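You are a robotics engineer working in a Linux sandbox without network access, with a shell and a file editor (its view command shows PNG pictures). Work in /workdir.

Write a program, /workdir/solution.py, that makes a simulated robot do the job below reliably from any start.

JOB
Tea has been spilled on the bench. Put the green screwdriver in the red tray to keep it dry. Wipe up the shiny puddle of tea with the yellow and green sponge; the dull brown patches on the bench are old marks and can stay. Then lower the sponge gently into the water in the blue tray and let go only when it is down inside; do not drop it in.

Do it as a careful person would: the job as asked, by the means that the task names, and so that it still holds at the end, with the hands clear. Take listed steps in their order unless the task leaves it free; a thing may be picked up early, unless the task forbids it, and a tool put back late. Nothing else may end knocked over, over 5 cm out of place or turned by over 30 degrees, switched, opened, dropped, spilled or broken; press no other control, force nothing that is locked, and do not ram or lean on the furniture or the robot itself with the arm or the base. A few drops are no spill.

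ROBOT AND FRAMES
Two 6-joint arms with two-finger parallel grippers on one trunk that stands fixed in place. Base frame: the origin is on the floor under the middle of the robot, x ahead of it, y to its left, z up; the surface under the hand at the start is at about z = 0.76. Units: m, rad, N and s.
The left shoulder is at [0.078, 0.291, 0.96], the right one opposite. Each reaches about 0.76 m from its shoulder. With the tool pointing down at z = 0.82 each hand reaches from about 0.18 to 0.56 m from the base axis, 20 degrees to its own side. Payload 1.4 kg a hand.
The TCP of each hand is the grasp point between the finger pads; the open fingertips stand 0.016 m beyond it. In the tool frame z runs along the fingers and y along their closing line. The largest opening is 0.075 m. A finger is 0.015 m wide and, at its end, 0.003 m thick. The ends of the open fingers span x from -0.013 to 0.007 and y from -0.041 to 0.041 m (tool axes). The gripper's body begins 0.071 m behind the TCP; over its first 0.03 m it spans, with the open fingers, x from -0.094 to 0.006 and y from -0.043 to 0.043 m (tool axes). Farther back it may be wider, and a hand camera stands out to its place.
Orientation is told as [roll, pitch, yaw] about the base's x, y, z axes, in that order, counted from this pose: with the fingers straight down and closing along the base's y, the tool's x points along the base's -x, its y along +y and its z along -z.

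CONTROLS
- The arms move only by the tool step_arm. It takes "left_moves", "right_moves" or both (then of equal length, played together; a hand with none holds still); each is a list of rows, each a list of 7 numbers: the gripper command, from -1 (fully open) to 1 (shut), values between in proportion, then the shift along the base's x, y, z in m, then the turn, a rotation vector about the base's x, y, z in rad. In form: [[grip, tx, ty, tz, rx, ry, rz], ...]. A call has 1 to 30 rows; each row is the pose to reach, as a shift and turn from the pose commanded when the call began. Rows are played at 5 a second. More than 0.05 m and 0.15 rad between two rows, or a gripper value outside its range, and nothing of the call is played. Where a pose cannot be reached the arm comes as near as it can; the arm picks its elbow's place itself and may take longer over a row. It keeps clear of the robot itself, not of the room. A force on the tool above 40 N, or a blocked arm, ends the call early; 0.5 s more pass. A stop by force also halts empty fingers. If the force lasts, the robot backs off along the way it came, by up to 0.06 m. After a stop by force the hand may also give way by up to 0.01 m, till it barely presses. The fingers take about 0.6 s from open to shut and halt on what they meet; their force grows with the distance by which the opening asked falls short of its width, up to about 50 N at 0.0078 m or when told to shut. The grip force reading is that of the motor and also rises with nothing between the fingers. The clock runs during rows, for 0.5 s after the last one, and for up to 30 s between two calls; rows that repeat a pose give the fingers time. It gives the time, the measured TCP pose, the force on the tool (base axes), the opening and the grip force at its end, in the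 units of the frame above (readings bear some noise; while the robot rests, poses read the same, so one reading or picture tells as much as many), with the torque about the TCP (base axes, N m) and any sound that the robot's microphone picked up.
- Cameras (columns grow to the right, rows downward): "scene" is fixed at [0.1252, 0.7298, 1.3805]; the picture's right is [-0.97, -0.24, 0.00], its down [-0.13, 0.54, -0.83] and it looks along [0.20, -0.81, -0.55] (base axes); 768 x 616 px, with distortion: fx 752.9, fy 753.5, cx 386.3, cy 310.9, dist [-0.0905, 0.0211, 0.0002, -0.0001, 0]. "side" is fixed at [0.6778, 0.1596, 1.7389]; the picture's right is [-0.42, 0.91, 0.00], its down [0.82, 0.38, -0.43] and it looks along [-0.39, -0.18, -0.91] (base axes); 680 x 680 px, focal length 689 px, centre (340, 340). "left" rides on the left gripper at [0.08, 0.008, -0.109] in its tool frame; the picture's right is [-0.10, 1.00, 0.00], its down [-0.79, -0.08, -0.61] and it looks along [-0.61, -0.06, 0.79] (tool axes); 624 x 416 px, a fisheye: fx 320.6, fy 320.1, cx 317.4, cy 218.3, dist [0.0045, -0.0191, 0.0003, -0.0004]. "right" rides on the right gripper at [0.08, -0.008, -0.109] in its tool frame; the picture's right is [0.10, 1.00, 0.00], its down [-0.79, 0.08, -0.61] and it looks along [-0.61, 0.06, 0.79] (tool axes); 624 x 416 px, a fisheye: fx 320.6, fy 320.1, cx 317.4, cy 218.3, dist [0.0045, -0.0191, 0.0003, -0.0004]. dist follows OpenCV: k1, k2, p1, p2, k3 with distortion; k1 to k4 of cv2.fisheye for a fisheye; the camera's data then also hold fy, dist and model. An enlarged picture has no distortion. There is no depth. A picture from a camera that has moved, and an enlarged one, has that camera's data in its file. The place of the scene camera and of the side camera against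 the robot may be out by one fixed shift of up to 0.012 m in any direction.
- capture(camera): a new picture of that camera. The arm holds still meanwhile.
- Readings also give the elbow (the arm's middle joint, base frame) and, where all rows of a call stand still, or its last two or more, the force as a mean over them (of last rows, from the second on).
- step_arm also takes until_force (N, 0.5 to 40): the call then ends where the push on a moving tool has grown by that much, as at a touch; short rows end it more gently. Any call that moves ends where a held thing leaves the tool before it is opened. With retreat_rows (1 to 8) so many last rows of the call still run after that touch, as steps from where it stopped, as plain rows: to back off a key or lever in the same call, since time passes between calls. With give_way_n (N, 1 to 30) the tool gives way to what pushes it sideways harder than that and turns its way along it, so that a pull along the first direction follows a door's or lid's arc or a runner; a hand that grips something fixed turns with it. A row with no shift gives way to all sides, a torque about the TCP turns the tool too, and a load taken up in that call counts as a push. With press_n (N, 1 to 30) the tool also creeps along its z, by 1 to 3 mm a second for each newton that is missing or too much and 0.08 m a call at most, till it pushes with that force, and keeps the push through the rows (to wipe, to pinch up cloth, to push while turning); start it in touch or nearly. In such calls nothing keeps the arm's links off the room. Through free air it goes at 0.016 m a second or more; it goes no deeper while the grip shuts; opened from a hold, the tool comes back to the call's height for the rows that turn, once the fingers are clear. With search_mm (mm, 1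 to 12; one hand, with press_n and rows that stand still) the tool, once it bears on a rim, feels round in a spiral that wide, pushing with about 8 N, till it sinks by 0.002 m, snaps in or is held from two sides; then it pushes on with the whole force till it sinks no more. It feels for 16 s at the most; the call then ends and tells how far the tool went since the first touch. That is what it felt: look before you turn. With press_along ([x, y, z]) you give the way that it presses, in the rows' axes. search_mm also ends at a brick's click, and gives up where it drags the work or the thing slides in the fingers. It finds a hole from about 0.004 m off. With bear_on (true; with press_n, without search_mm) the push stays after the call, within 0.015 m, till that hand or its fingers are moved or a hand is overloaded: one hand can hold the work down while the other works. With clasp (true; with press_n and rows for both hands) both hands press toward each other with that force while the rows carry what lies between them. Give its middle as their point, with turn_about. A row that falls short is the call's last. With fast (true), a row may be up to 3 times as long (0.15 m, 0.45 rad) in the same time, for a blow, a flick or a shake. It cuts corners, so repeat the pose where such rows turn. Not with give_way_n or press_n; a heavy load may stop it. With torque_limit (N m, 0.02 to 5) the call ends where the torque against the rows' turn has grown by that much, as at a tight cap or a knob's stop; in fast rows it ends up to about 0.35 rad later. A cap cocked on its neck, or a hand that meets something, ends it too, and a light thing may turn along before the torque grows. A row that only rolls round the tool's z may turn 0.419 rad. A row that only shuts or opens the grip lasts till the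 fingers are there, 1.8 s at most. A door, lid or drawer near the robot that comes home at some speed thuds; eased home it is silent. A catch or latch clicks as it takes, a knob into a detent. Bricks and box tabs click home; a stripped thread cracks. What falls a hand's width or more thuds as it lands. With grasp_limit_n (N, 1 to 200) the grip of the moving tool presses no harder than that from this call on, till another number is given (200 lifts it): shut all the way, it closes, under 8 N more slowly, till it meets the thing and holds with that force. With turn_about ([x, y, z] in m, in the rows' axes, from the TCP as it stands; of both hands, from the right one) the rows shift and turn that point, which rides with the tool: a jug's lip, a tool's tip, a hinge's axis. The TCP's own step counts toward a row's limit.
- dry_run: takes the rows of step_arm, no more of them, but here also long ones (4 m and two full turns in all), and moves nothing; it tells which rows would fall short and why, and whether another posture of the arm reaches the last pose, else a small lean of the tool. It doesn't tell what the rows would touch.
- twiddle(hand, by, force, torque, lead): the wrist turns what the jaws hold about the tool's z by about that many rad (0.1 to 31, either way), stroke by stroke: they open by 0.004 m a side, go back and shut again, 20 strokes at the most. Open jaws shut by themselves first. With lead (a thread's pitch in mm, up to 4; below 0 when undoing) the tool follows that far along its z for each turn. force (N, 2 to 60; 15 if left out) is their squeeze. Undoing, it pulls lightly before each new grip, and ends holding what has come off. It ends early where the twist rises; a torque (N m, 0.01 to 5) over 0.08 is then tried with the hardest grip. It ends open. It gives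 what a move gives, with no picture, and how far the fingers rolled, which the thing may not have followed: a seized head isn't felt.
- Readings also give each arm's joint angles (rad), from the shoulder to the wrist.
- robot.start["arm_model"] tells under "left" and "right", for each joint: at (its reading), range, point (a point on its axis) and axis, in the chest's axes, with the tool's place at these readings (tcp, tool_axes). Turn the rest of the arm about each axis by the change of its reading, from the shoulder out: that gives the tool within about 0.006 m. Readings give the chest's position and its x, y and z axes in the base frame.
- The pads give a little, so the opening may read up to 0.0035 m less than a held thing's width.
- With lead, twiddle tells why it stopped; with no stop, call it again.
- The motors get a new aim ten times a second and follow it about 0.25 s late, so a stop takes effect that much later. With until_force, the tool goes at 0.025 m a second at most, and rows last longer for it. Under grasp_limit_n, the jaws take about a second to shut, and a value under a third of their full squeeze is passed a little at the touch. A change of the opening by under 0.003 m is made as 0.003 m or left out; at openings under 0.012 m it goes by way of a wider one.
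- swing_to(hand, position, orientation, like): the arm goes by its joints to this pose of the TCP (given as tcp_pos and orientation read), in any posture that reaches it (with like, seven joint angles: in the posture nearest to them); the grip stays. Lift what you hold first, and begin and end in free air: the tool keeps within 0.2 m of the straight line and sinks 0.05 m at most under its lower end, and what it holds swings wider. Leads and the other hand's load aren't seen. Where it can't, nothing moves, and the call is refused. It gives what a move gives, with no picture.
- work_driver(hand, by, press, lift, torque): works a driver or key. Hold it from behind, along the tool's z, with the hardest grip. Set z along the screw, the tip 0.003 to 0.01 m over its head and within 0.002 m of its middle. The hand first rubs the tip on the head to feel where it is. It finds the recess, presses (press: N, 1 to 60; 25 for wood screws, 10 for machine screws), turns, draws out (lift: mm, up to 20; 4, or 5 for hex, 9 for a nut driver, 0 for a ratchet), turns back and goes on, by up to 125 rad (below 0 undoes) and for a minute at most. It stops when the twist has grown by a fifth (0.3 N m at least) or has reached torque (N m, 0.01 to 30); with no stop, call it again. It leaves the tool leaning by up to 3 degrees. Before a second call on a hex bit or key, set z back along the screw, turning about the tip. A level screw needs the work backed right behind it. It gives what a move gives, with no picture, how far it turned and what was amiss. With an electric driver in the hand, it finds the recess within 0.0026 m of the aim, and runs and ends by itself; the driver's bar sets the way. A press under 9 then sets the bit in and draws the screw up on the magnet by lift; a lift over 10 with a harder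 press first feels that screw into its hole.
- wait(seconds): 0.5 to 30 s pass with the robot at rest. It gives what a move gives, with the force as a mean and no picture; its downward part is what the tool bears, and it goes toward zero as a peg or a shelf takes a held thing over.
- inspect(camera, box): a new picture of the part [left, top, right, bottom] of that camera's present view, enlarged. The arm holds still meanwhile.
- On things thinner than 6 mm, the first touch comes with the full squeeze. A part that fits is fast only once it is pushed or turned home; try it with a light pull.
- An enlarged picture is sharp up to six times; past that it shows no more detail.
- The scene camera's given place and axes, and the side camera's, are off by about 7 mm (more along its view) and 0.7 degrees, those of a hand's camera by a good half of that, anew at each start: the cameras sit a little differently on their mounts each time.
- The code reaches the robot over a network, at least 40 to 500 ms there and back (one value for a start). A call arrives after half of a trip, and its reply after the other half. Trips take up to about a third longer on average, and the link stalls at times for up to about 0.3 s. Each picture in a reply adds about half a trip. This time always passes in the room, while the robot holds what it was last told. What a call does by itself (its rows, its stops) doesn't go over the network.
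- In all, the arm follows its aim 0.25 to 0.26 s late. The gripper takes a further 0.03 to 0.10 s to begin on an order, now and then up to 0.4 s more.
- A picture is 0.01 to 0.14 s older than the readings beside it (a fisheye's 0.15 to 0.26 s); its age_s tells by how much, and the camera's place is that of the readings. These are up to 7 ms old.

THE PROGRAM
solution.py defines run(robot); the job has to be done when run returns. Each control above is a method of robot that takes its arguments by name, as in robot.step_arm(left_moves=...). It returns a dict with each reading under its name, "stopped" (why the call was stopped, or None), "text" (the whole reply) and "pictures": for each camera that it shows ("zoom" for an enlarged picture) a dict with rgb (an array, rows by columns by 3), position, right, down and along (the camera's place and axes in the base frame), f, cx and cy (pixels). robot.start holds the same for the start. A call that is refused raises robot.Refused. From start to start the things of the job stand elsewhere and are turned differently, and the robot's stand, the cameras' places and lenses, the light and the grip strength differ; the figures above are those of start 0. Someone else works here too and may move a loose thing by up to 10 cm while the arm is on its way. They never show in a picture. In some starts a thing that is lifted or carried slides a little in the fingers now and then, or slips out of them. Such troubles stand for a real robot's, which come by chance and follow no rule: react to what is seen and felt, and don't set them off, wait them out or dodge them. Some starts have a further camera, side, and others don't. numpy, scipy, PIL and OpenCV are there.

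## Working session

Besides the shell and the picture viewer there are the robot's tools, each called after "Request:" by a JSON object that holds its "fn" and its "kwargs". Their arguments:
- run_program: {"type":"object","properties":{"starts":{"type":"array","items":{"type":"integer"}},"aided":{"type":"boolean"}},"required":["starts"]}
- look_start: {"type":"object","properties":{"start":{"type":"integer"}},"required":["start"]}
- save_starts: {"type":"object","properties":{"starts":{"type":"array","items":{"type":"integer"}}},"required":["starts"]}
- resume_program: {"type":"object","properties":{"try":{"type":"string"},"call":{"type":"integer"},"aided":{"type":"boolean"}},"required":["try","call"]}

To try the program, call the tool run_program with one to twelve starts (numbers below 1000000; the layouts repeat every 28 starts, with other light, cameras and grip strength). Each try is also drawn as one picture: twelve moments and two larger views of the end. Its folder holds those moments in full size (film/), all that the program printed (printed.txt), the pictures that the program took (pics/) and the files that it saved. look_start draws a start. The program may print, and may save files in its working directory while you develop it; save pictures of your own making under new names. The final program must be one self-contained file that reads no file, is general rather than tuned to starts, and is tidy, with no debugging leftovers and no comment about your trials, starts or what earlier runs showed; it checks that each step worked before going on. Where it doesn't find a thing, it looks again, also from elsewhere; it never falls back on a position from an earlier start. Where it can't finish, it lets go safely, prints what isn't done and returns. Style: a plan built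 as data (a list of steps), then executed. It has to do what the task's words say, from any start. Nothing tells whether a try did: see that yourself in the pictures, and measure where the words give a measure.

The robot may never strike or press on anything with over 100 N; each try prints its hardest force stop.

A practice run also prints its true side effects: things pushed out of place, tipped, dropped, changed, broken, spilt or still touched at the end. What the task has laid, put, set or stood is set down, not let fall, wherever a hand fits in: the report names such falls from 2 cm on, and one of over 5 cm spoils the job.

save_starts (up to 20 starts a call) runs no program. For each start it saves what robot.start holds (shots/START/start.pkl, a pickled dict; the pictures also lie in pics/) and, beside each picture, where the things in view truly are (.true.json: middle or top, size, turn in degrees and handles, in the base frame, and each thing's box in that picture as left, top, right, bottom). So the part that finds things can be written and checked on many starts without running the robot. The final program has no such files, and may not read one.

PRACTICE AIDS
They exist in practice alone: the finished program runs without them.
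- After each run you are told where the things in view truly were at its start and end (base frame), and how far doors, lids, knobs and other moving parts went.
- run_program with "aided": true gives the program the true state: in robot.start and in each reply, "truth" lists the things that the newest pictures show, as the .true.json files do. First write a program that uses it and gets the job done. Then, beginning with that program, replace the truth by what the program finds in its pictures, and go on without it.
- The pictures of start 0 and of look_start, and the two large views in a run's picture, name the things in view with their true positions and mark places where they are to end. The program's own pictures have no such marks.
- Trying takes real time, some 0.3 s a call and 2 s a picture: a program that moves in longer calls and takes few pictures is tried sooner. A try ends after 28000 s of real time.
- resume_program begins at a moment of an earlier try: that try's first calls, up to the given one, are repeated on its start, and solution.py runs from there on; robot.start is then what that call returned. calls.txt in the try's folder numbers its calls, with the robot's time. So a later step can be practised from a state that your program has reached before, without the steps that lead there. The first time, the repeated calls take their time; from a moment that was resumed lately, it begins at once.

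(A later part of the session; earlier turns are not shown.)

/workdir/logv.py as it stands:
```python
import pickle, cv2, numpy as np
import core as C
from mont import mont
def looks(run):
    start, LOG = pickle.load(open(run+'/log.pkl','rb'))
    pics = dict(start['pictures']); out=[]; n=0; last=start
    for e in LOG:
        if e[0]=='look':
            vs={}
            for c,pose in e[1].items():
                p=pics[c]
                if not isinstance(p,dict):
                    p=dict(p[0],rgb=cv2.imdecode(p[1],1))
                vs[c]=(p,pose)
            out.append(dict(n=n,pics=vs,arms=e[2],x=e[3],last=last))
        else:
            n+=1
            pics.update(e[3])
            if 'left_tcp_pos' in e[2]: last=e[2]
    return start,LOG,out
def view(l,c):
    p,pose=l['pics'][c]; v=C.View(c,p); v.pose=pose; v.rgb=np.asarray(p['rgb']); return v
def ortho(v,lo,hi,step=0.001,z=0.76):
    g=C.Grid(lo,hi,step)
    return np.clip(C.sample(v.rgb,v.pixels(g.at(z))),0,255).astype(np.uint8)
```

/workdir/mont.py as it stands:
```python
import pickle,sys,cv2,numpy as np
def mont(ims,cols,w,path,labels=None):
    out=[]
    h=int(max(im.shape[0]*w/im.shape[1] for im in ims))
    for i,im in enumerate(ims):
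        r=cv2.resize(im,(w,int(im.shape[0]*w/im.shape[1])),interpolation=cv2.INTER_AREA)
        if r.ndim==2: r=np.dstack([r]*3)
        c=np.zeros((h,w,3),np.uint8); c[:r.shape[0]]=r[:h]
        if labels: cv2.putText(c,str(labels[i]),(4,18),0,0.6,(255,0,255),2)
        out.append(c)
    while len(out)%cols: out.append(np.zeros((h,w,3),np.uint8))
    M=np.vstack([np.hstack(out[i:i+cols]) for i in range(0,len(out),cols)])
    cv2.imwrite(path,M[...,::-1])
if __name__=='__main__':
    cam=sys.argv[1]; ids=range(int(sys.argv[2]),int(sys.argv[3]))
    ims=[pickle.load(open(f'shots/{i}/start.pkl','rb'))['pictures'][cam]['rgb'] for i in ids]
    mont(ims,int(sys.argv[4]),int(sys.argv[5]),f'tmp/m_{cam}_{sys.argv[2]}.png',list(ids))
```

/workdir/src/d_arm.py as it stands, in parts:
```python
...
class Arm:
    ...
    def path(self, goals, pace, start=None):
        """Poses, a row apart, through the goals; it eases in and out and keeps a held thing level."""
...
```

View /workdir/tmp/m1.png

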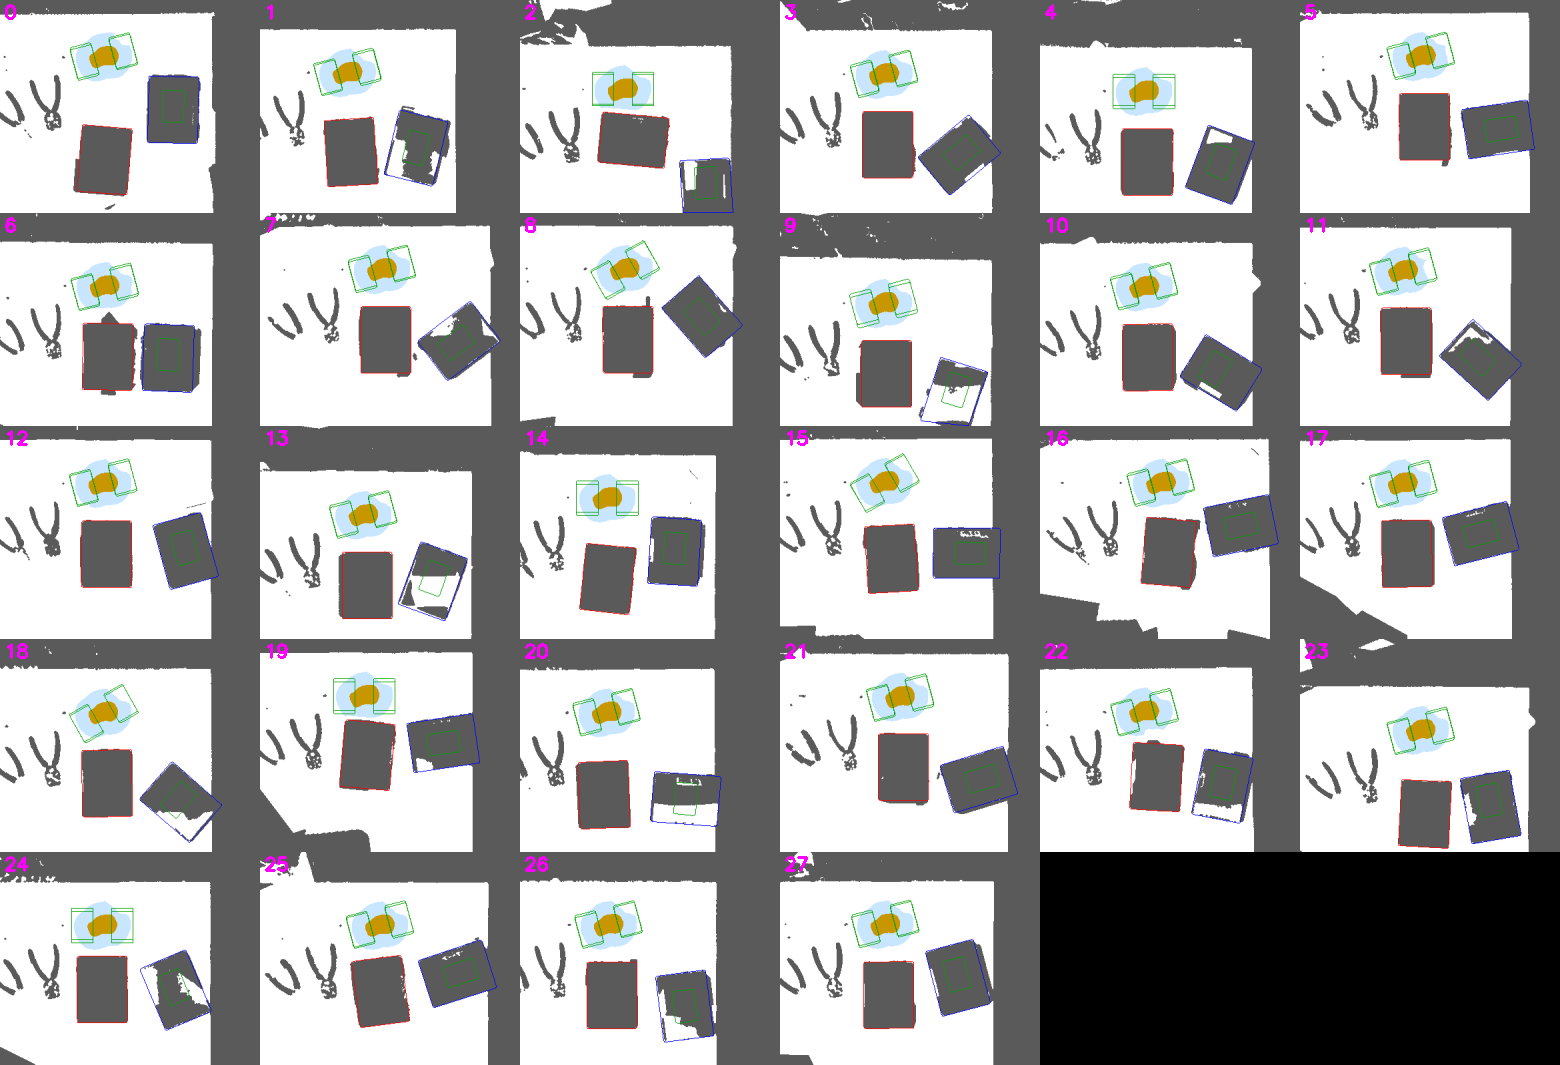

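Request:
{"fn": "run_program", "kwargs": {"starts": [2,23,19], "aided": true}}

```text
start 2: the program ran to its end; ended at 196 s after 187 calls; force stops 0; side effects: none; picture: runs/008_start2/film.png
truly, at the start (base frame, m): terminal screwdriver middle [0.384, -0.101, 0.768], turned 4.0 degrees; tray reject top [0.581, 0.012, 0.763], turned -96.0 degrees; sponge middle [0.519, 0.213, 0.776]; TO TEST tray middle [0.738, 0.229, 0.78], turned 3.0 degrees; wired led driver middle [0.334, -0.499, 0.77], turned 15.0 degrees; wired led driver middle [0.369, -0.488, 0.77], turned 16.0 degrees; output lead middle [0.343, -0.54, 0.774], turned 15.0 degrees; wired led driver middle [0.405, -0.477, 0.77], turned 16.0 degrees; output lead middle [0.379, -0.528, 0.774], turned 16.0 degrees; wired led driver middle [0.436, -0.456, 0.77], turned 16.0 degrees; output lead middle [0.412, -0.52, 0.773], turned 16.0 degrees; lead cable middle [0.365, -0.571, 0.773], turned to 1.1 degrees (shut 0.0, open 75.0); lead cable middle [0.405, -0.556, 0.775], turned to 1.8 degrees (shut 0.0, open 75.0); output lead middle [0.441, -0.5, 0.774], turned 16.0 degrees; wire offcut middle [0.417, -0.312, 0.761], turned -90.0 degrees; lead cable middle [0.43, -0.555, 0.771], turned to 1.1 degrees (shut 0.0, open 75.0)
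truly, at the end (base frame, m): terminal screwdriver middle [0.581, 0.011, 0.772], turned 98.0 degrees; tray reject top [0.573, 0.003, 0.763], turned -95.0 degrees; sponge middle [0.722, 0.229, 0.78]; TO TEST tray middle [0.737, 0.229, 0.78], turned 3.0 degrees; wire offcut middle [0.417, -0.312, 0.761], turned -90.0 degrees; wire offcut middle [0.429, -0.291, 0.761], turned -90.0 degrees; wire offcut middle [0.441, -0.276, 0.761], turned -90.0 degrees; lead plug middle [0.451, -0.337, 0.764], turned to -0.1 degrees (shut 0.0, open 75.0); wire offcut middle [0.452, -0.276, 0.761], turned -90.0 degrees; lead plug middle [0.465, -0.3, 0.764], turned to -0.1 degrees (shut 0.0, open 75.0); wired led driver middle [0.334, -0.499, 0.77], turned 15.0 degrees; wired led driver middle [0.369, -0.488, 0.77], turned 16.0 degrees; wired led driver middle [0.405, -0.477, 0.77], turned 16.0 degrees; lead cable middle [0.478, -0.352, 0.763], turned to -0.1 degrees (shut 0.0, open 75.0); wired led driver middle [0.436, -0.456, 0.77], turned 16.0 degrees; terminal release button middle [0.368, -0.513, 0.779], slid to -0.0 (shut 0.0, open 0.002)
truly, parts that move: lead cable turns from 0 (shut) to 75 (open) degrees: 1.1 at the start, 1.1 to 1.1 on the way, 1.1 at the end; lead cable turns from 0 (shut) to 75 (open) degrees: 1.8 at the start, 1.8 to 1.8 on the way, 1.8 at the end; lead cable turns from 0 (shut) to 75 (open) degrees: 1.1 at the start, 1.1 to 1.1 on the way, 1.1 at the end; lead plug turns from 0 (shut) to 75 (open) degrees: -0.1 at the start, -0.1 to -0.1 on the way, -0.1 at the end; lead plug turns from 0 (shut) to 75 (open) degrees: -0.1 at the start, -0.1 to -0.1 on the way, -0.1 at the end; lead cable turns from 0 (shut) to 75 (open) degrees: -0.1 at the start,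 -0.1 to -0.1 on the way, -0.1 at the end; lead cable turns from 0 (shut) to 75 (open) degrees: -0.1 at the start, -0.1 to -0.1 on the way, -0.1 at the end; terminal release button slides from 0 (shut) to 2 (open) mm: -0 at the start, -0 to -0 on the way, -0 at the end
 the arm is stretched; short by 0.005 m and 0.0 rad)'}
  look #160 red:sSl e3,-1,-0 | blu:sSl e4,1,0 | scr:sS e4,-1,-3 | lE [ 1.4  1.1 -2.8] [-15.   1.   8.] | held est [0.704 0.231 0.847] tilt [-5. -0.] true [0.713, 0.23, 0.834] 0.853 
   #161 t172.5 l x3  p[0.7095, 0.2285, 0.8507] F[-1.4, 0.1, 0.6] w0.0425 g6.2  {'left hand out of reach, approached as far as the arm can': 'row 1 (row 1: the arm is stretched; short by 0.005 m and 0.0 rad)'}
  look #164 red:sSl e3,-1,-0 | blu:sSl e4,1,0 | scr:sS e4,-1,-3 | lE [ 1.4  1.1 -2.8] [-15.   2.   8.] | held est [0.704 0.231 0.847] tilt [-5. -0.] true [0.713, 0.23, 0.834] 0.853 
   #165 t174.6 l x3  p[0.7092, 0.2283, 0.8481] F[-1.7, -0.3, 2.1] w0.0425 g6.1  {'left hand out of reach, approached as far as the arm can': 'row 1 (row 1: the arm is stretched; short by 0.004 m and 0.0 rad)'}
  look #168 red:sSl e3,-1,-0 | blu:sSl e4,1,0 | scr:sS e4,-1,-3 | lE [ 1.4  1.1 -2.8] [-15.   2.   8.] | held est [0.704 0.23  0.845] tilt [-5. -0.] true [0.712, 0.23, 0.831] 0.85 
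   #169 t176.6 l x3  p[0.7095, 0.2281, 0.8462] F[-0.9, -0.9, 0.7] w0.0425 g5.3  {'left hand out of reach, approached as far as the arm can': 'row 1 (row 1: the arm is stretched; short by 0.004 m and 0.0 rad)'}
  look #172 red:sSl e3,-1,-0 | blu:sSl e5,1,0 | scr:sS e4,-1,-3 | lE [ 1.4  1.1 -2.8] [-15.   1.   8.] | held est [0.704 0.23  0.842] tilt [-5. -0.] true [0.712, 0.23, 0.829] 0.848 
   #173 t182.9 l x22 {'press_n': 2, 'press_along': [0, 0, -1]} p[0.716, 0.2271, 0.7917] F[-1.1, 0.6, 3.2] w0.0425 g6.3  
   #174 t185.2 l x8 {'press_n': 2, 'press_along': [0, 0, -1]} p[0.7193, 0.2271, 0.791] F[-2.2, 0.5, 4.2] w0.0425 g6.7  
touch [2. 1. 8.]
  look #177 red:sS e3,-1,-0 | blu:sS e5,1,0 | scr:sS e4,-1,-3 | lE [ 1.4  1.1 -2.7] [-14.   1.   7.] | held est [0.716 0.229 0.787] tilt [-7.  0.] true [0.722, 0.228, 0.78] 0.796 
   #178 t187.9 l x4  p[0.7174, 0.2271, 0.7836] F[-8.2, 0.2, 2.7] w0.0747 g0.1  
   #179 t190.3 l x9  p[0.6793, 0.2295, 0.8368] F[-0.9, -0.6, -2.3] w0.0747 g0.0  
  look #182 red:sSl e3,-1,-0 | blu:sSl e5,0,-0 | spo:sSl e5,0,0 | scr:sS e4,-2,-3 | lE [ 1.6  1.4 -2.3] [-13.   3.   8.]
   #183 t195.4 l x13  p[0.3077, 0.3435, 0.9785] F[-0.9, -1.1, -0.9] w0.0747 g0.0  
  look #187 red:sSlr e3,-1,-0 | blu:sSl e5,0,-0 | spo:sS e4,1,0 | scr:sSr e4,-2,-3 | lE [-0.2 -0.7 -2. ] [-6. -1. 13.] | rE [ 2.4  0.2 -1.7] [-1. -5.  3.]
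Done: lower the sponge into the water in the blue tray
Done: draw the hands clear and check the trays
.
.
.
.
.
.
.
.
.
.
.
.
.
.

start 23: the program ran to its end; ended at 263 s after 153 calls; force stops 0; side effects: none; picture: runs/008_start23/film.png
truly, at the start (base frame, m): terminal screwdriver middle [0.349, -0.083, 0.768], turned 59.0 degrees; tray reject top [0.679, 0.043, 0.763], turned 177.0 degrees; sponge middle [0.39, 0.303, 0.776]; TO TEST tray middle [0.658, 0.238, 0.78], turned 10.0 degrees; lead plug middle [0.428, -0.081, 0.764], turned to 0.0 degrees (shut 0.0, open 75.0); lead cable middle [0.441, -0.132, 0.763], turned to -0.0 degrees (shut 0.0, open 75.0); output lead middle [0.458, -0.167, 0.763], turned -141.0 degrees; rubber band middle [0.471, -0.179, 0.761], turned -90.0 degrees; wire offcut middle [0.44, -0.227, 0.761], turned -90.0 degrees; wire offcut middle [0.429, -0.241, 0.761], turned -90.0 degrees; wire offcut middle [0.452, -0.226, 0.761], turned -90.0 degrees; wire offcut middle [0.417, -0.262, 0.761], turned -90.0 degrees; lead plug middle [0.465, -0.251, 0.764], turned to -0.1 degrees (shut 0.0, open 75.0); wire offcut middle [0.41, -0.306, 0.761], turned -90.0 degrees; lead plug middle [0.451, -0.287, 0.764], turned to -0.1 degrees (shut 0.0, open 75.0); crimping pliers middle [0.567, -0.12, 0.766], turned 12.0 degrees
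truly, at the end (base frame, m): terminal screwdriver middle [0.639, 0.039, 0.772], turned -137.0 degrees; tray reject top [0.659, 0.052, 0.763], turned 178.0 degrees; sponge middle [0.64, 0.221, 0.78]; TO TEST tray middle [0.658, 0.238, 0.78], turned 11.0 degrees; wired led driver middle [0.334, -0.449, 0.77], turned 15.0 degrees; wired led driver middle [0.369, -0.438, 0.77], turned 16.0 degrees; wire offcut middle [0.41, -0.306, 0.761], turned -90.0 degrees; terminal release button middle [0.332, -0.473, 0.779], slid to -0.0 (shut 0.0, open 0.002); terminal release button middle [0.368, -0.463, 0.779], slid to -0.0 (shut 0.0, open 0.002); wired led driver middle [0.405, -0.427, 0.77], turned 16.0 degrees; wire offcut middle [0.417, -0.262, 0.761], turned -90.0 degrees; terminal release button middle [0.404, -0.452, 0.779], slid to -0.0 (shut 0.0, open 0.002); wired led driver middle [0.436, -0.406, 0.77], turned 16.0 degrees; output lead middle [0.343, -0.49, 0.774], turned 15.0 degrees; lead plug middle [0.451, -0.287, 0.764], turned to -0.1 degrees (shut 0.0, open 75.0); output lead middle [0.379, -0.479, 0.774], turned 16.0 degrees
truly, parts that move: lead plug turns from 0 (shut) to 75 (open) degrees: 0 at the start, 0 to 0 on the way, 0 at the end; lead cable turns from 0 (shut) to 75 (open) degrees: -0 at the start, -0 to -0 on the way, 0 at the end; lead plug turns from 0 (shut) to 75 (open) degrees: -0.1 at the start, -0.1 to -0.1 on the way, -0.1 at the end; lead plug turns from 0 (shut) to 75 (open) degrees: -0.1 at the start, -0.1 to -0.1 on the way, -0.1 at the end; terminal release button slides from 0 (shut) to 2 (open) mm: -0 at the start, -0 to -0 on the way, -0 at the end; lead plug turns from 0 (shut) to 75 (open) degrees: -0.1 at the start, -0.1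 to 0.4 on the way, -0.1 at the end; crimping pliers handle turns from 0 (shut) to 32 (open) degrees: 0 at the start, 0 to 0 on the way, 0 at the end; lead plug turns from 0 (shut) to 75 (open) degrees: 0.7 at the start, 0.7 to 0.7 on the way, 0.7 at the end
.0317, 0.7848] F[-0.6, 0.0, 3.2] w0.0381 g9.2  
   #122 t210.2 l x6 {'press_n': 2, 'press_along': [0, 0, -1]} p[0.4276, 0.0311, 0.7821] F[-1.2, 0.6, 4.4] w0.0384 g9.1  
   #123 t212.1 l x5 {'press_n': 2, 'press_along': [0, 0, -1]} p[0.4278, 0.0313, 0.7815] F[-1.2, 0.5, 5.9] w0.0384 g8.8  
touch [ 5. -4.  1.]
   #124 t216.2 l x16 {'press_n': 4, 'press_along': [0, 0, -1]} p[0.4295, 0.0364, 0.7787] F[0.5, -1.9, 7.8] w0.0384 g9.4  
   #125 t220.1 l x15 {'press_n': 4, 'press_along': [0, 0, -1]} p[0.4303, 0.037, 0.7787] F[-6.4, 5.4, 7.9] w0.0384 g9.1  
   #126 t222.4 l x7  p[0.4224, 0.0427, 0.8166] F[0.0, 0.3, -2.1] w0.0381 g8.1  
   #128 t224.5 l x4  p[0.4223, 0.0423, 0.8451] F[0.0, 0.7, -2.7] w0.0381 g8.2  
   #129 t227.2 l x9  p[0.4266, 0.1991, 0.8482] F[2.4, -2.0, -0.6] w0.0381 g8.8  
  look #133 red:sSlr e6,4,-0 | blu:sS e7,5,0 | scr:sSl e9,7,2 | lE [-0.3  0.2  2.5] [3. 4. 3.] | rE [ 1.4 -1.   0.2] [4. 2. 1.] | held est [0.436 0.203 0.843] tilt [ 0. -1.] true [0.432, 0.199, 0.84] 0.858 
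seen 1.0
tea left cm2 0.0
Done: wipe up the tea with the sponge
   #134 t233.9 l x11  p[0.6372, 0.2327, 0.8545] F[9.0, -1.5, 1.9] w0.0381 g7.9  
  look #137 red:sSl e6,4,-0 | blu:sSl e7,5,0 | scr:sS e8,7,2 | lE [-1.   1.   2.5] [5. 4. 1.] | held est [0.649 0.237 0.847] tilt [ 0. -1.] true [0.641, 0.232, 0.844] 0.862 
   #138 t241.8 l x22 {'press_n': 2, 'press_along': [0, 0, -1]} p[0.6385, 0.2329, 0.7904] F[-2.8, 1.0, 2.7] w0.0381 g8.4  
   #139 t244.0 l x6 {'press_n': 2, 'press_along': [0, 0, -1]} p[0.6398, 0.2329, 0.7872] F[-1.7, 0.0, 2.8] w0.0381 g8.9  
   #140 t245.8 l x5 {'press_n': 2, 'press_along': [0, 0, -1]} p[0.6404, 0.2332, 0.7854] F[-6.0, 0.1, 4.4] w0.0384 g9.1  
touch [ 7. -1. -1.]
  look #143 red:sS e6,4,-0 | blu:sSl e7,5,0 | scr:sSl e8,7,1 | lE [-1.7  0.4  2.2] [4. 4. 1.] | held est [0.652 0.238 0.778] tilt [ 2. -2.] true [0.644, 0.233, 0.78] 0.797 
   #144 t250.8 l x4  p[0.6407, 0.2327, 0.787] F[1.0, 0.1, 0.7] w0.075 g0.0  
   #145 t253.5 l x9  p[0.6161, 0.234, 0.8518] F[2.1, 0.2, -1.5] w0.075 g0.0  
  look #148 red:sSl e7,4,-1 | blu:sSl e6,5,-0 | spo:sl e7,5,0 | scr:sS e8,7,1 | lE [-0.9  0.3  2.7] [ 4.  6. -1.]
   #149 t260.0 l x12  p[0.2914, 0.3417, 0.9811] F[3.2, 0.4, 1.6] w0.075 g0.1  
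  look #153 red:sSlr e7,4,-0 | blu:sSl e7,5,-0 | spo:sS e6,5,0 | scr:sS e8,7,1 | lE [-0.5 -0.4  2.5] [2. 8. 1.] | rE [ 1.4 -1.   0.2] [4. 1. 1.]
Done: lower the sponge into the water in the blue tray
Done: draw the hands clear and check the trays
.
.
.
.
.
.
.
.
.
.
.
.
.
.

start 19: the program ran to its end; ended at 203 s after 143 calls; force stops 0; side effects: lead was pushed out of place; picture: runs/008_start19/film.png
truly, at the start (base frame, m): terminal screwdriver middle [0.288, -0.267, 0.768], turned -47.0 degrees; tray reject top [0.507, -0.012, 0.763], turned 175.0 degrees; sponge middle [0.275, 0.207, 0.776]; TO TEST tray middle [0.471, 0.214, 0.78], turned -82.0 degrees; lead plug middle [0.328, -0.131, 0.764], turned to 0.0 degrees (shut 0.0, open 75.0); lead cable middle [0.341, -0.182, 0.763], turned to -0.0 degrees (shut 0.0, open 75.0); output lead middle [0.358, -0.217, 0.763], turned -141.0 degrees; rubber band middle [0.371, -0.229, 0.761], turned -90.0 degrees; crimping pliers middle [0.467, -0.17, 0.766], turned 12.0 degrees; wire offcut middle [0.34, -0.277, 0.761], turned -90.0 degrees; wire offcut middle [0.352, -0.276, 0.761], turned -90.0 degrees; REJECT tray middle [0.507, -0.012, 0.78], turned 175.0 degrees; wire offcut middle [0.329, -0.291, 0.761], turned -90.0 degrees; crimping pliers handle middle [0.471, -0.198, 0.766], turned to 0.0 degrees (shut 0.0, open 32.0); lead plug middle [0.365, -0.301, 0.764], turned to -0.1 degrees (shut 0.0, open 75.0); wire offcut middle [0.317, -0.312, 0.761], turned -90.0 degrees
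truly, at the end (base frame, m): terminal screwdriver middle [0.51, -0.004, 0.772], turned -19.0 degrees; tray reject top [0.507, -0.012, 0.763], turned 175.0 degrees; sponge middle [0.481, 0.239, 0.78]; TO TEST tray middle [0.47, 0.214, 0.78], turned -82.0 degrees; wire offcut middle [0.317, -0.312, 0.761], turned -90.0 degrees; wire offcut middle [0.31, -0.356, 0.761], turned -90.0 degrees; lead plug middle [0.351, -0.337, 0.764], turned to -0.1 degrees (shut 0.0, open 75.0); wire offcut middle [0.329, -0.291, 0.761], turned -90.0 degrees; wire offcut middle [0.34, -0.277, 0.761], turned -90.0 degrees; lead plug middle [0.365, -0.301, 0.764], turned to -0.1 degrees (shut 0.0, open 75.0); wire offcut middle [0.352, -0.276, 0.761], turned -90.0 degrees; lead cable middle [0.378, -0.352, 0.763], turned to -0.1 degrees (shut 0.0, open 75.0); lead cable middle [0.373, -0.385, 0.763], turned to -0.1 degrees (shut 0.0, open 75.0); output lead middle [0.399, -0.347, 0.762], turned -10.0 degrees; output lead middle [0.391, -0.389, 0.762], turned -153.0 degrees; lead plug middle [0.375, -0.42, 0.764], turned to -0.0 degrees (shut 0.0, open 75.0)
truly, parts that move: lead plug turns from 0 (shut) to 75 (open) degrees: 0 at the start, 0 to 0 on the way, 0 at the end; lead cable turns from 0 (shut) to 75 (open) degrees: -0 at the start, -0.1 to -0 on the way, -0.1 at the end; crimping pliers handle turns from 0 (shut) to 32 (open) degrees: 0 at the start, 0 to 0 on the way, 0 at the end; lead plug turns from 0 (shut) to 75 (open) degrees: -0.1 at the start, -0.1 to -0.1 on the way, -0.1 at the end; lead plug turns from 0 (shut) to 75 (open) degrees: -0.1 at the start, -0.1 to -0.1 on the way, -0.1 at the end; lead cable turns from 0 (shut) to 75 (open) degrees: -0.1 at the start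, -0.1 to -0.1 on the way, -0.1 at the end; lead cable turns from 0 (shut) to 75 (open) degrees: -0.1 at the start, -0.1 to -0.1 on the way, -0.1 at the end; lead plug turns from 0 (shut) to 75 (open) degrees: -0 at the start, -0 to -0 on the way, -0 at the end
ouch [ 2. -4. -4.]
   #110 t157.3 l x18 {'press_n': 4, 'press_along': [0, 0, -1]} p[0.3355, 0.013, 0.7802] F[3.8, 2.5, 8.1] w0.0382 g8.6  
   #111 t161.6 l x18 {'press_n': 4, 'press_along': [0, 0, -1]} p[0.337, 0.0156, 0.7807] F[-2.0, 7.2, 6.7] w0.0382 g8.3  
   #112 t163.7 l x7  p[0.3285, 0.0066, 0.8207] F[0.3, 0.8, -1.5] w0.0385 g10.2  
   #114 t165.5 l x4  p[0.3297, 0.0063, 0.8477] F[-0.4, 0.6, -2.0] w0.0385 g10.0  
   #115 t168.0 l x9  p[0.4056, 0.1516, 0.8473] F[1.4, -1.3, -1.4] w0.0385 g9.9  
  look #119 red:sSlr e3,4,-0 | blu:sSl e1,5,1 | scr:sSlr e-0,4,-0 | lE [-2.4 -5.3  1.7] [-3. -4.  2.] | rE [-0.6  1.4  3.4] [3. 3. 1.] | held est [0.402 0.147 0.841] tilt [0. 0.] true [0.401, 0.143, 0.841] 0.858 
seen 1.0
tea left cm2 0.0
Done: wipe up the tea with the sponge
   #120 t174.7 l x18  p[0.4735, 0.2236, 0.8461] F[-0.7, -0.3, -1.7] w0.0385 g9.8  
  look #123 red:sS e2,5,0 | blu:sSl e1,6,1 | scr:sS e-0,5,-0 | lE [-3.  -5.4  2.9] [  6. -18.   5.] | held est [0.479 0.205 0.843] tilt [1. 1.] true [0.474, 0.219, 0.846] 0.864 
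   #124 t177.8 l x3  p[0.4688, 0.239, 0.8439] F[4.6, -1.1, -0.6] w0.0385 g10.1  
  look #127 red:sS e2,5,-0 | blu:sSl e1,6,1 | scr:sS e-0,5,-1 | lE [-2.4 -5.4  2.6] [  6. -18.   6.] | held est [0.475 0.221 0.841] tilt [ 1. -0.] true [0.47, 0.235, 0.844] 0.862 
   #128 t184.7 l x22 {'press_n': 2, 'press_along': [0, 0, -1]} p[0.4724, 0.2394, 0.7859] F[0.8, -2.1, 2.2] w0.0385 g9.9  
   #129 t186.6 l x6 {'press_n': 2, 'press_along': [0, 0, -1]} p[0.4723, 0.2393, 0.7777] F[-1.8, -0.8, 4.1] w0.0385 g10.4  
   #130 t188.4 l x5 {'press_n': 2, 'press_along': [0, 0, -1]} p[0.4728, 0.2392, 0.7765] F[-0.7, 0.1, 4.8] w0.0385 g10.0  
touch [ 7.  1. -5.]
  look #133 red:sS e2,5,0 | blu:sSl e1,6,1 | scr:sS e-0,5,-1 | lE [-1.1 -4.9  1.9] [  7. -17.   9.] | held est [0.479 0.222 0.777] tilt [ 2. -1.] true [0.474, 0.236, 0.78] 0.797 
   #134 t191.8 l x4  p[0.485, 0.2397, 0.7778] F[1.8, -0.5, 4.7] w0.0749 g0.0  
   #135 t194.3 l x9  p[0.4643, 0.2399, 0.8555] F[-4.2, -0.2, -2.5] w0.0749 g0.1  
  look #138 red:sS e3,4,0 | blu:sSl e1,5,1 | spo:sSl e0,5,0 | scr:sS e-0,4,-1 | lE [-0.1 -6.1  2.1] [2. 3. 8.]
   #139 t201.5 l x20  p[0.2947, 0.344, 0.969] F[2.8, -0.9, 1.7] w0.0749 g0.1  
  look #143 red:sSlr e3,4,0 | blu:sSl e1,5,1 | spo:sSl e1,5,-0 | scr:sSr e0,4,-1 | lE [ 0.1 -6.6  1.9] [-6.  6.  4.] | rE [-0.6  1.3  3.4] [3. 2. 1.]
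Done: lower the sponge into the water in the blue tray
Done: draw the hands clear and check the trays
.
.
.
.
.
.
.
.
.
.
.
.
.
.
```

```bash
cd /workdir && grep -v '^\.$' runs/008_start19/printed.txt | head -62 | cut -c1-230
```

```text
  look #0 red:srlS e2,3,-0 | blu:srlS e2,4,0 | spo:srlS e-0,5,0 | scr:srlS e-0,4,-0 | lE [-1.2 -6.   1.6] [-2.  1.  5.] | rE [-2.4  0.2  3. ] [ 4. -2.  1.]
   #1 t5.0 l x7  p[0.2909, 0.3488, 0.9654] F[3.2, -1.6, 1.4] w0.0749 g0.1  
   #2 t7.5 r x9  p[0.2877, -0.3292, 0.97] F[2.4, 0.3, 1.4] w0.0749 g0.1  
  look #6 red:sSlr e2,3,-0 | blu:sSl e1,4,0 | spo:sSlr e-0,4,0 | scr:sSr e0,3,-0 | lE [ 0.1 -6.3  1.5] [-2.  5.  2.] | rE [-0.6  1.3  3.2] [1. 2. 1.]
Done: find the things and the puddle
   #8 t14.3 r x14  p[0.2633, -0.2387, 0.8683] F[-0.6, 0.6, 1.5] w0.0749 g0.1  
  look #11 red:sSr e2,3,-0 | blu:sS e2,4,1 | spo:sS e-0,4,0 | scr:sSr e1,3,-0 | rE [-0.8  1.6  3. ] [-1.  1. -1.]
shaft 2.777515778318047
   #13 t18.2 r x3  p[0.2662, -0.2431, 0.8688] F[-4.0, 1.0, -0.6] w0.0749 g0.0  
  look #16 red:sSr e2,3,-0 | blu:sS e2,4,1 | spo:sS e-0,4,0 | scr:sSr e1,3,-0 | rE [-0.7  1.6  3.2] [-1.  2. -2.]
shaft 3.0970530472695827
   #17 t22.2 r x6  p[0.2765, -0.2445, 0.8096] F[-0.5, 0.3, 1.3] w0.0749 g0.1  
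  look #20 red:sSr e2,3,-0 | blu:sS e2,4,1 | spo:sS e-0,4,0 | scr:sSr e2,4,-1 | rE [-0.6  1.5  3.2] [-1.  2. -2.]
off [3.6 4.2 1.4]
   #21 t25.8 r x3  p[0.2694, -0.2453, 0.8062] F[0.2, -0.7, 1.1] w0.0749 g0.0  
  look #24 red:sSr e3,3,-0 | blu:sS e2,4,1 | spo:sS e0,4,0 | scr:sSr e2,4,-1 | rE [-0.7  1.4  3.2] [-1.  2. -2.]
off [0.6 1.5 1.9]
   #25 t29.4 r x3  p[0.2681, -0.2443, 0.8063] F[-0.6, -0.1, 0.0] w0.0359 g0.1  
   #26 t31.5 r x6 {'until_force': 18} p[0.2712, -0.2454, 0.7828] F[0.4, 0.5, 1.4] w0.0359 g0.1  
  look #29 red:sS e3,3,-0 | blu:sS e2,4,1 | spo:sS e0,4,0 | scr:sSr e2,3,-1 | rE [-0.8  1.3  3.2] [-1.  2. -2.]
off [0.2 0.1 2.6]
   #30 t34.9 r x3 {'until_force': 18} p[0.2726, -0.2457, 0.7797] F[2.4, 1.4, 0.1] w0.0359 g0.0  
  look #33 red:sS e3,3,-0 | blu:sS e2,4,1 | spo:sS e0,4,0 | scr:sSr e2,3,-1 | rE [-1.   1.3  3.1] [-1.  3. -1.]
off [0.5 0.5 0. ]
   #34 t40.0 r x8 {'grasp_limit_n': 35} p[0.2717, -0.246, 0.7791] F[-1.0, -0.2, 2.5] w0.0169 g34.9  
   #35 t42.1 r x7  p[0.2676, -0.2459, 0.8364] F[0.6, -0.5, -3.1] w0.0169 g34.9  
  look #38 red:sSr e2,3,-0 | blu:sS e2,4,1 | spo:sS e0,4,0 | rE [-1.   1.4  3. ] [-1.  3. -1.] | held est [ 0.285 -0.264  0.824] tilt [-1. -1.] true [0.284, -0.267, 0.824] [0.815, 0.832] 1
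   #39 t48.0 r x16  p[0.4904, 0.0025, 0.8511] F[-5.3, -2.3, -2.2] w0.0169 g35.2  
  look #42 red:sSr e2,3,-0 | blu:sSr e1,4,1 | spo:sS e-0,4,0 | rE [-2.5  0.8  2.9] [ 2. -4. -3.] | held est [ 0.519 -0.01   0.839] tilt [2. 7.] true [0.519, -0.014, 0.835] [0.824, 0.846] 8
   #43 t51.0 r x3  p[0.4799, 0.01, 0.84] F[-6.7, -3.5, -2.4] w0.0169 g34.7  
  look #46 red:sSr e2,3,-0 | blu:sSr e1,4,1 | spo:sS e-0,4,0 | rE [-2.4  0.7  3. ] [ 2. -4. -3.] | held est [ 0.509 -0.002  0.826] tilt [-1.  7.] true [0.508, -0.006, 0.824] [0.814, 0.834] 8
   #47 t58.0 r x22 {'press_n': 2, 'press_along': [0, 0, -1]} p[0.4816, 0.011, 0.787] F[8.6, 4.3, 3.2] w0.0169 g35.0  
   #48 t59.8 r x5 {'press_n': 2, 'press_along': [0, 0, -1]} p[0.4815, 0.0112, 0.7867] F[7.2, 3.7, 5.0] w0.0169 g35.1  
touch [0. 1. 2.]
  look #51 red:sSr e2,4,-0 | blu:sSr e1,4,1 | spo:sS e-0,5,0 | rE [-2.6  0.7  3. ] [ 3. -4. -2.] | held est [ 0.511 -0.001  0.774] tilt [-0.  8.] true [0.51, -0.004, 0.772] [0.763, 0.782] 8
   #52 t63.3 r x4  p[0.4824, 0.0125, 0.7856] F[6.0, 3.5, 2.7] w0.0299 g0.1  
   #53 t65.8 r x9  p[0.4769, 0.0078, 0.8833] F[-11.1, -6.5, -1.9] w0.0299 g0.1  
  look #56 red:sSr e2,4,-0 | blu:sSr e1,5,1 | spo:sS e-0,5,1 | scr:sSr e1,4,-0 | rE [-2.3  0.5  2.9] [ 1. -3. -2.]
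   #57 t71.1 r x12  p[0.2936, -0.3274, 0.9627] F[2.7, 0.6, 0.7] w0.0749 g0.1  
  look #61 red:sSlr e3,4,-0 | blu:sSl e1,5,0 | spo:sSlr e-0,4,0 | scr:sSr e-0,4,-1 | lE [ 0.1 -6.3  1.6] [-3.  7.  1.] | rE [-0.5  1.3  3.4] [3. 2. 1.]
Done: put the screwdriver in the red tray
   #63 t79.4 l x16  p[0.2792, 0.2072, 0.873] F[1.9, 0.9, -1.0] w0.0749 g0.1  
  look #66 red:sS e2,4,-0 | blu:sSl e1,5,1 | spo:sSl e-0,5,0 | scr:sSl e-0,4,-0 | lE [-1.4 -6.   1.7] [ 1. -0.  4.]
   #67 t83.3 l x5  p[0.2751, 0.21, 0.8198] F[2.7, -0.7, 0.2] w0.0749 g0.1  
  look #70 red:sS e2,4,-0 | blu:sSl e1,5,1 | spo:sSl e-0,5,0 | scr:sS e-0,4,-1 | lE [-1.6 -6.   1.7] [ 1. -1.  4.]
off [2.3 2.3 1.3]
   #71 t88.0 l x7 {'until_force': 18} p[0.2732, 0.2115, 0.7841] F[-0.3, -0.3, 1.8] w0.0749 g0.1  
  look #74 red:sS e2,4,-0 | blu:sSl e1,5,1 | spo:sSl e-0,5,0 | scr:sS e-0,4,-1 | lE [-1.6 -6.1  1.6] [ 2. -2.  6.]
off [1.9 1.  5.3]
   #75 t91.3 l x3 {'until_force': 18} p[0.2743, 0.2139, 0.7779] F[0.0, -0.5, 1.7] w0.0749 g0.0  
  look #78 red:sS e2,4,-0 | blu:sSl e1,5,1 | spo:sSl e-1,5,0 | scr:sS e-1,4,-1 | lE [-1.5 -6.1  1.5] [ 1. -2.  7.]
off [0.3 1.1 0.6]
   #79 t97.2 l x8 {'grasp_limit_n': 8} p[0.2731, 0.2149, 0.7768] F[1.1, -0.7, 0.8] w0.053 g5.3  
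   #80 t99.4 l x7  p[0.2692, 0.2151, 0.8345] F[0.3, 1.3, -2.2] w0.053 g5.9  
  look #83 red:sS e2,4,-0 | blu:sSl e1,5,1 | scr:sS e-1,5,-1 | lE [-1.4 -6.1  1.7] [ 1. -1.  7.] | held est [0.27  0.214 0.833] tilt [0. 1.] true [0.27, 0.208, 0.833] 0.849 
strokes [[0.326, -0.078], [0.326, 0.042], [0.336, 0.042], [0.336, -0.078]] 0.0 0.28900900900902005
   #84 t105.3 l x14  p[0.3314, -0.0759, 0.8441] F[5.7, -6.0, 1.6] w0.053 g4.9  
  look #87 red:sSl e3,4,-0 | blu:sSl e1,5,1 | scr:sS e-0,5,-1 | lE [-3.9 -4.   1.9] [-5. -8. -2.] | held est [ 0.326 -0.085  0.834] tilt [-2. -3.] true [0.321, -0.089, 0.837] 0.855 
   #88 t108.5 l x3  p[0.3274, -0.0677, 0.8425] F[-6.0, 8.5, -1.4] w0.053 g5.4  
   #89 t113.7 l x22 {'press_n': 2, 'press_along': [0, 0, -1]} p[0.33, -0.0721, 0.7868] F[4.8, -4.4, 0.9] w0.053 g4.9  
   #90 t115.4 l x5 {'press_n': 2, 'press_along': [0, 0, -1]} p[0.3299, -0.0719, 0.7858] F[0.9, -0.7, 4.4] w0.053 g5.0  
touch [-1. -2. -1.]
```

View /workdir/runs/008_start19/film.png

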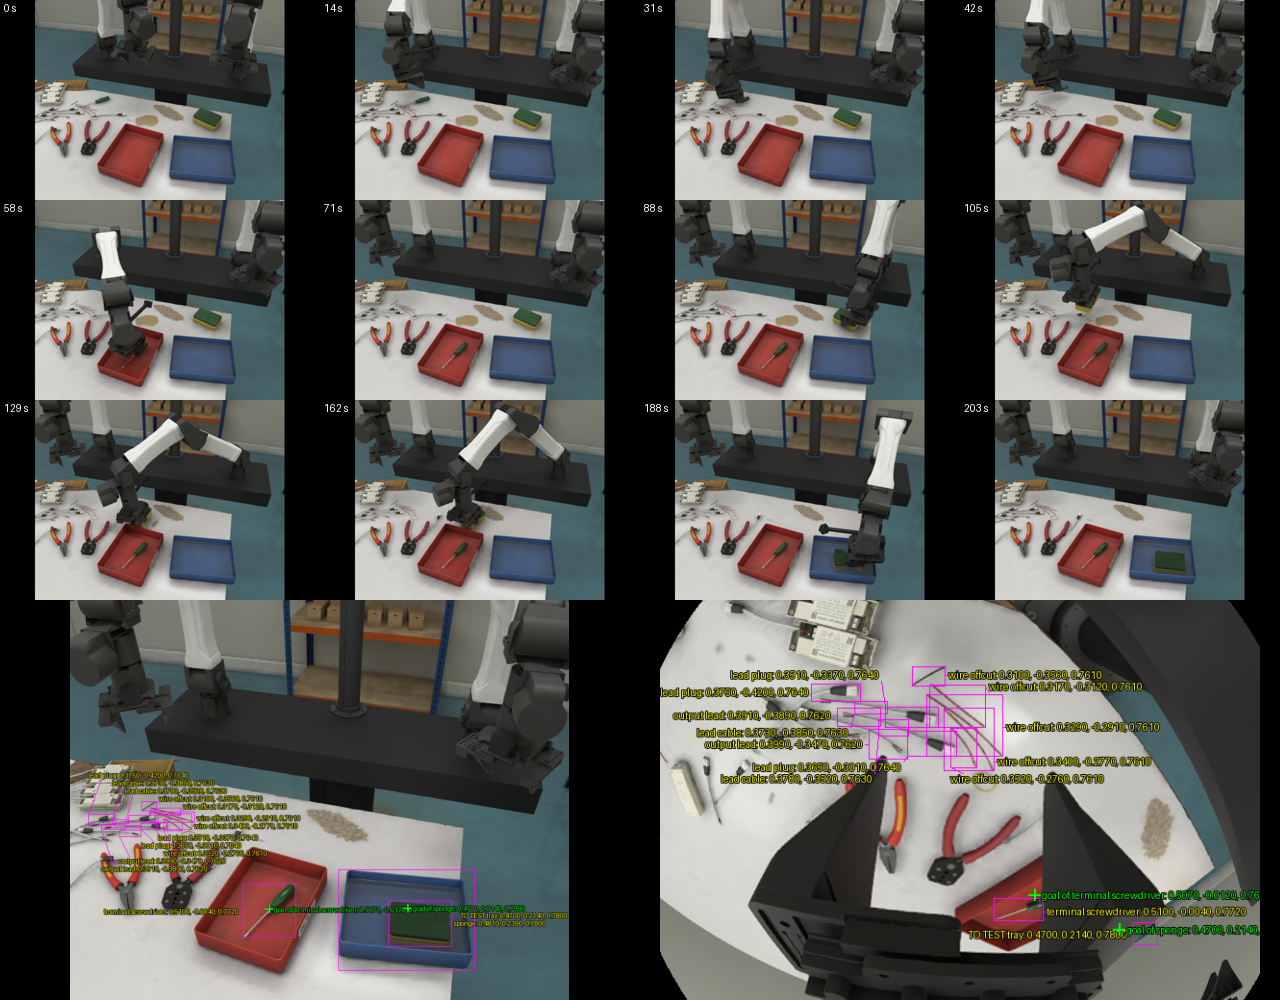

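```bash
cd /workdir && grep -v '^\.$' runs/008_start19/printed.txt | sed -n 63,84p | cut -c1-230; cat > tmp/t5.py <<'EOF'
import sys; sys.path.insert(0,'/workdir')
from logv import *
s,L,ls=looks('runs/008_start19')
n=0; last=None
for e in L:
    if e[0]=='look': continue
    n+=1
    for t in e[2].get('truth') or []:
        if t['name']=='lead plug' and t['centre'][1]>-0.25 and t['centre']!=last: print(n,t); last=t['centre']
ims=[];lab=[]
for l in ls:
    if l['n']>=83 and l['n']<=123 or l['n']==143:
        for c in ('side','left','right'):
            if c in l['pics']:
                ims.append(ortho(view(l,c),(0.24,-0.26),(0.44,0.10),0.001)); lab.append(f"{l['n']} {c}")
mont(ims,4,380,'tmp/m1.png',lab)
EOF
python3 tmp/t5.py
```

```text
   #91 t120.2 l x20 {'press_n': 4, 'press_along': [0, 0, -1]} p[0.3442, -0.0054, 0.7782] F[-5.7, 4.3, 8.3] w0.0385 g10.2  {'heard': 'thud'}
   #92 t125.0 l x20 {'press_n': 4, 'press_along': [0, 0, -1]} p[0.3428, -0.0118, 0.778] F[3.3, -9.1, 5.9] w0.038 g8.0  
   #93 t129.5 l x19 {'press_n': 4, 'press_along': [0, 0, -1]} p[0.3447, -0.0321, 0.7849] F[-1.1, 8.4, 7.7] w0.038 g7.1  
   #94 t131.6 l x7  p[0.3415, -0.0645, 0.8231] F[4.1, -3.8, -0.1] w0.0385 g9.9  
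   #96 t133.2 l x4  p[0.3425, -0.0657, 0.8472] F[5.2, -4.7, 0.4] w0.0385 g9.9  {'left hand out of reach, approached as far as the arm can': 'row 3 (row 3: joint 4 at its end (1 is at the shoulder); short by 0.007 m and 0.0 rad)'}
   #97 t135.9 l x10  p[0.3228, 0.1318, 0.8439] F[-4.7, 2.2, -2.8] w0.0385 g10.1  
  look #101 red:sSlr e3,4,-0 | blu:sSl e1,5,1 | scr:sSr e-1,5,-1 | lE [-3.1 -5.1  1.6] [-4. -8.  3.] | rE [-0.6  1.4  3.4] [3. 3. 1.] | held est [0.319 0.124 0.838] tilt [-1.  1.] true [0.32, 0.118, 0.839] 0.856 
seen 1.0
tea left cm2 4.5600000000000005
strokes [[0.322, -0.008], [0.34, 0.059], [0.345, 0.058], [0.326, -0.01]] -15.0 0.1773368909739069
   #102 t141.2 l x8  p[0.3357, -0.0011, 0.8516] F[-5.8, 6.6, -0.7] w0.0385 g9.9  
  look #105 red:sSl e3,5,-0 | blu:sSl e1,6,1 | scr:sS e-1,5,-1 | lE [-3.7 -4.4  2. ] [ -5. -11.  -0.] | held est [ 0.331 -0.012  0.843] tilt [ 2. -2.] true [0.328, -0.015, 0.845] 0.863 
   #106 t144.4 l x3  p[0.328, 0.0008, 0.8475] F[-4.2, 3.7, -0.7] w0.0385 g9.9  
   #107 t149.6 l x22 {'press_n': 2, 'press_along': [0, 0, -1]} p[0.329, -0.0014, 0.7846] F[-1.4, 1.0, 2.1] w0.0385 g10.0  
   #108 t151.3 l x5 {'press_n': 2, 'press_along': [0, 0, -1]} p[0.329, -0.0013, 0.782] F[0.4, 0.7, 2.4] w0.0385 g10.0  
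   #109 t153.0 l x5 {'press_n': 2, 'press_along': [0, 0, -1]} p[0.3291, -0.0014, 0.7808] F[-0.6, 0.2, 4.6] w0.0385 g10.5  
touch [ 2. -4. -4.]
   #110 t157.3 l x18 {'press_n': 4, 'press_along': [0, 0, -1]} p[0.3355, 0.013, 0.7802] F[3.8, 2.5, 8.1] w0.0382 g8.6  
   #111 t161.6 l x18 {'press_n': 4, 'press_along': [0, 0, -1]} p[0.337, 0.0156, 0.7807] F[-2.0, 7.2, 6.7] w0.0382 g8.3  
   #112 t163.7 l x7  p[0.3285, 0.0066, 0.8207] F[0.3, 0.8, -1.5] w0.0385 g10.2  
   #114 t165.5 l x4  p[0.3297, 0.0063, 0.8477] F[-0.4, 0.6, -2.0] w0.0385 g10.0  
   #115 t168.0 l x9  p[0.4056, 0.1516, 0.8473] F[1.4, -1.3, -1.4] w0.0385 g9.9  
1 {'name': 'lead plug', 'centre': [0.328, -0.131, 0.764], 'moves': 'turns', 'axis': [-0.97, -0.26, 0.0], 'pivot': [0.335, -0.166, 0.763], 'now': 0.0, 'shut_open': [0.0, 75.0]}
91 {'name': 'lead plug', 'centre': [0.343, -0.134, 0.764], 'moves': 'turns', 'axis': [0.03, 1.0, 0.0], 'pivot': [0.38, -0.133, 0.763], 'now': -0.5, 'shut_open': [0.0, 75.0]}
```

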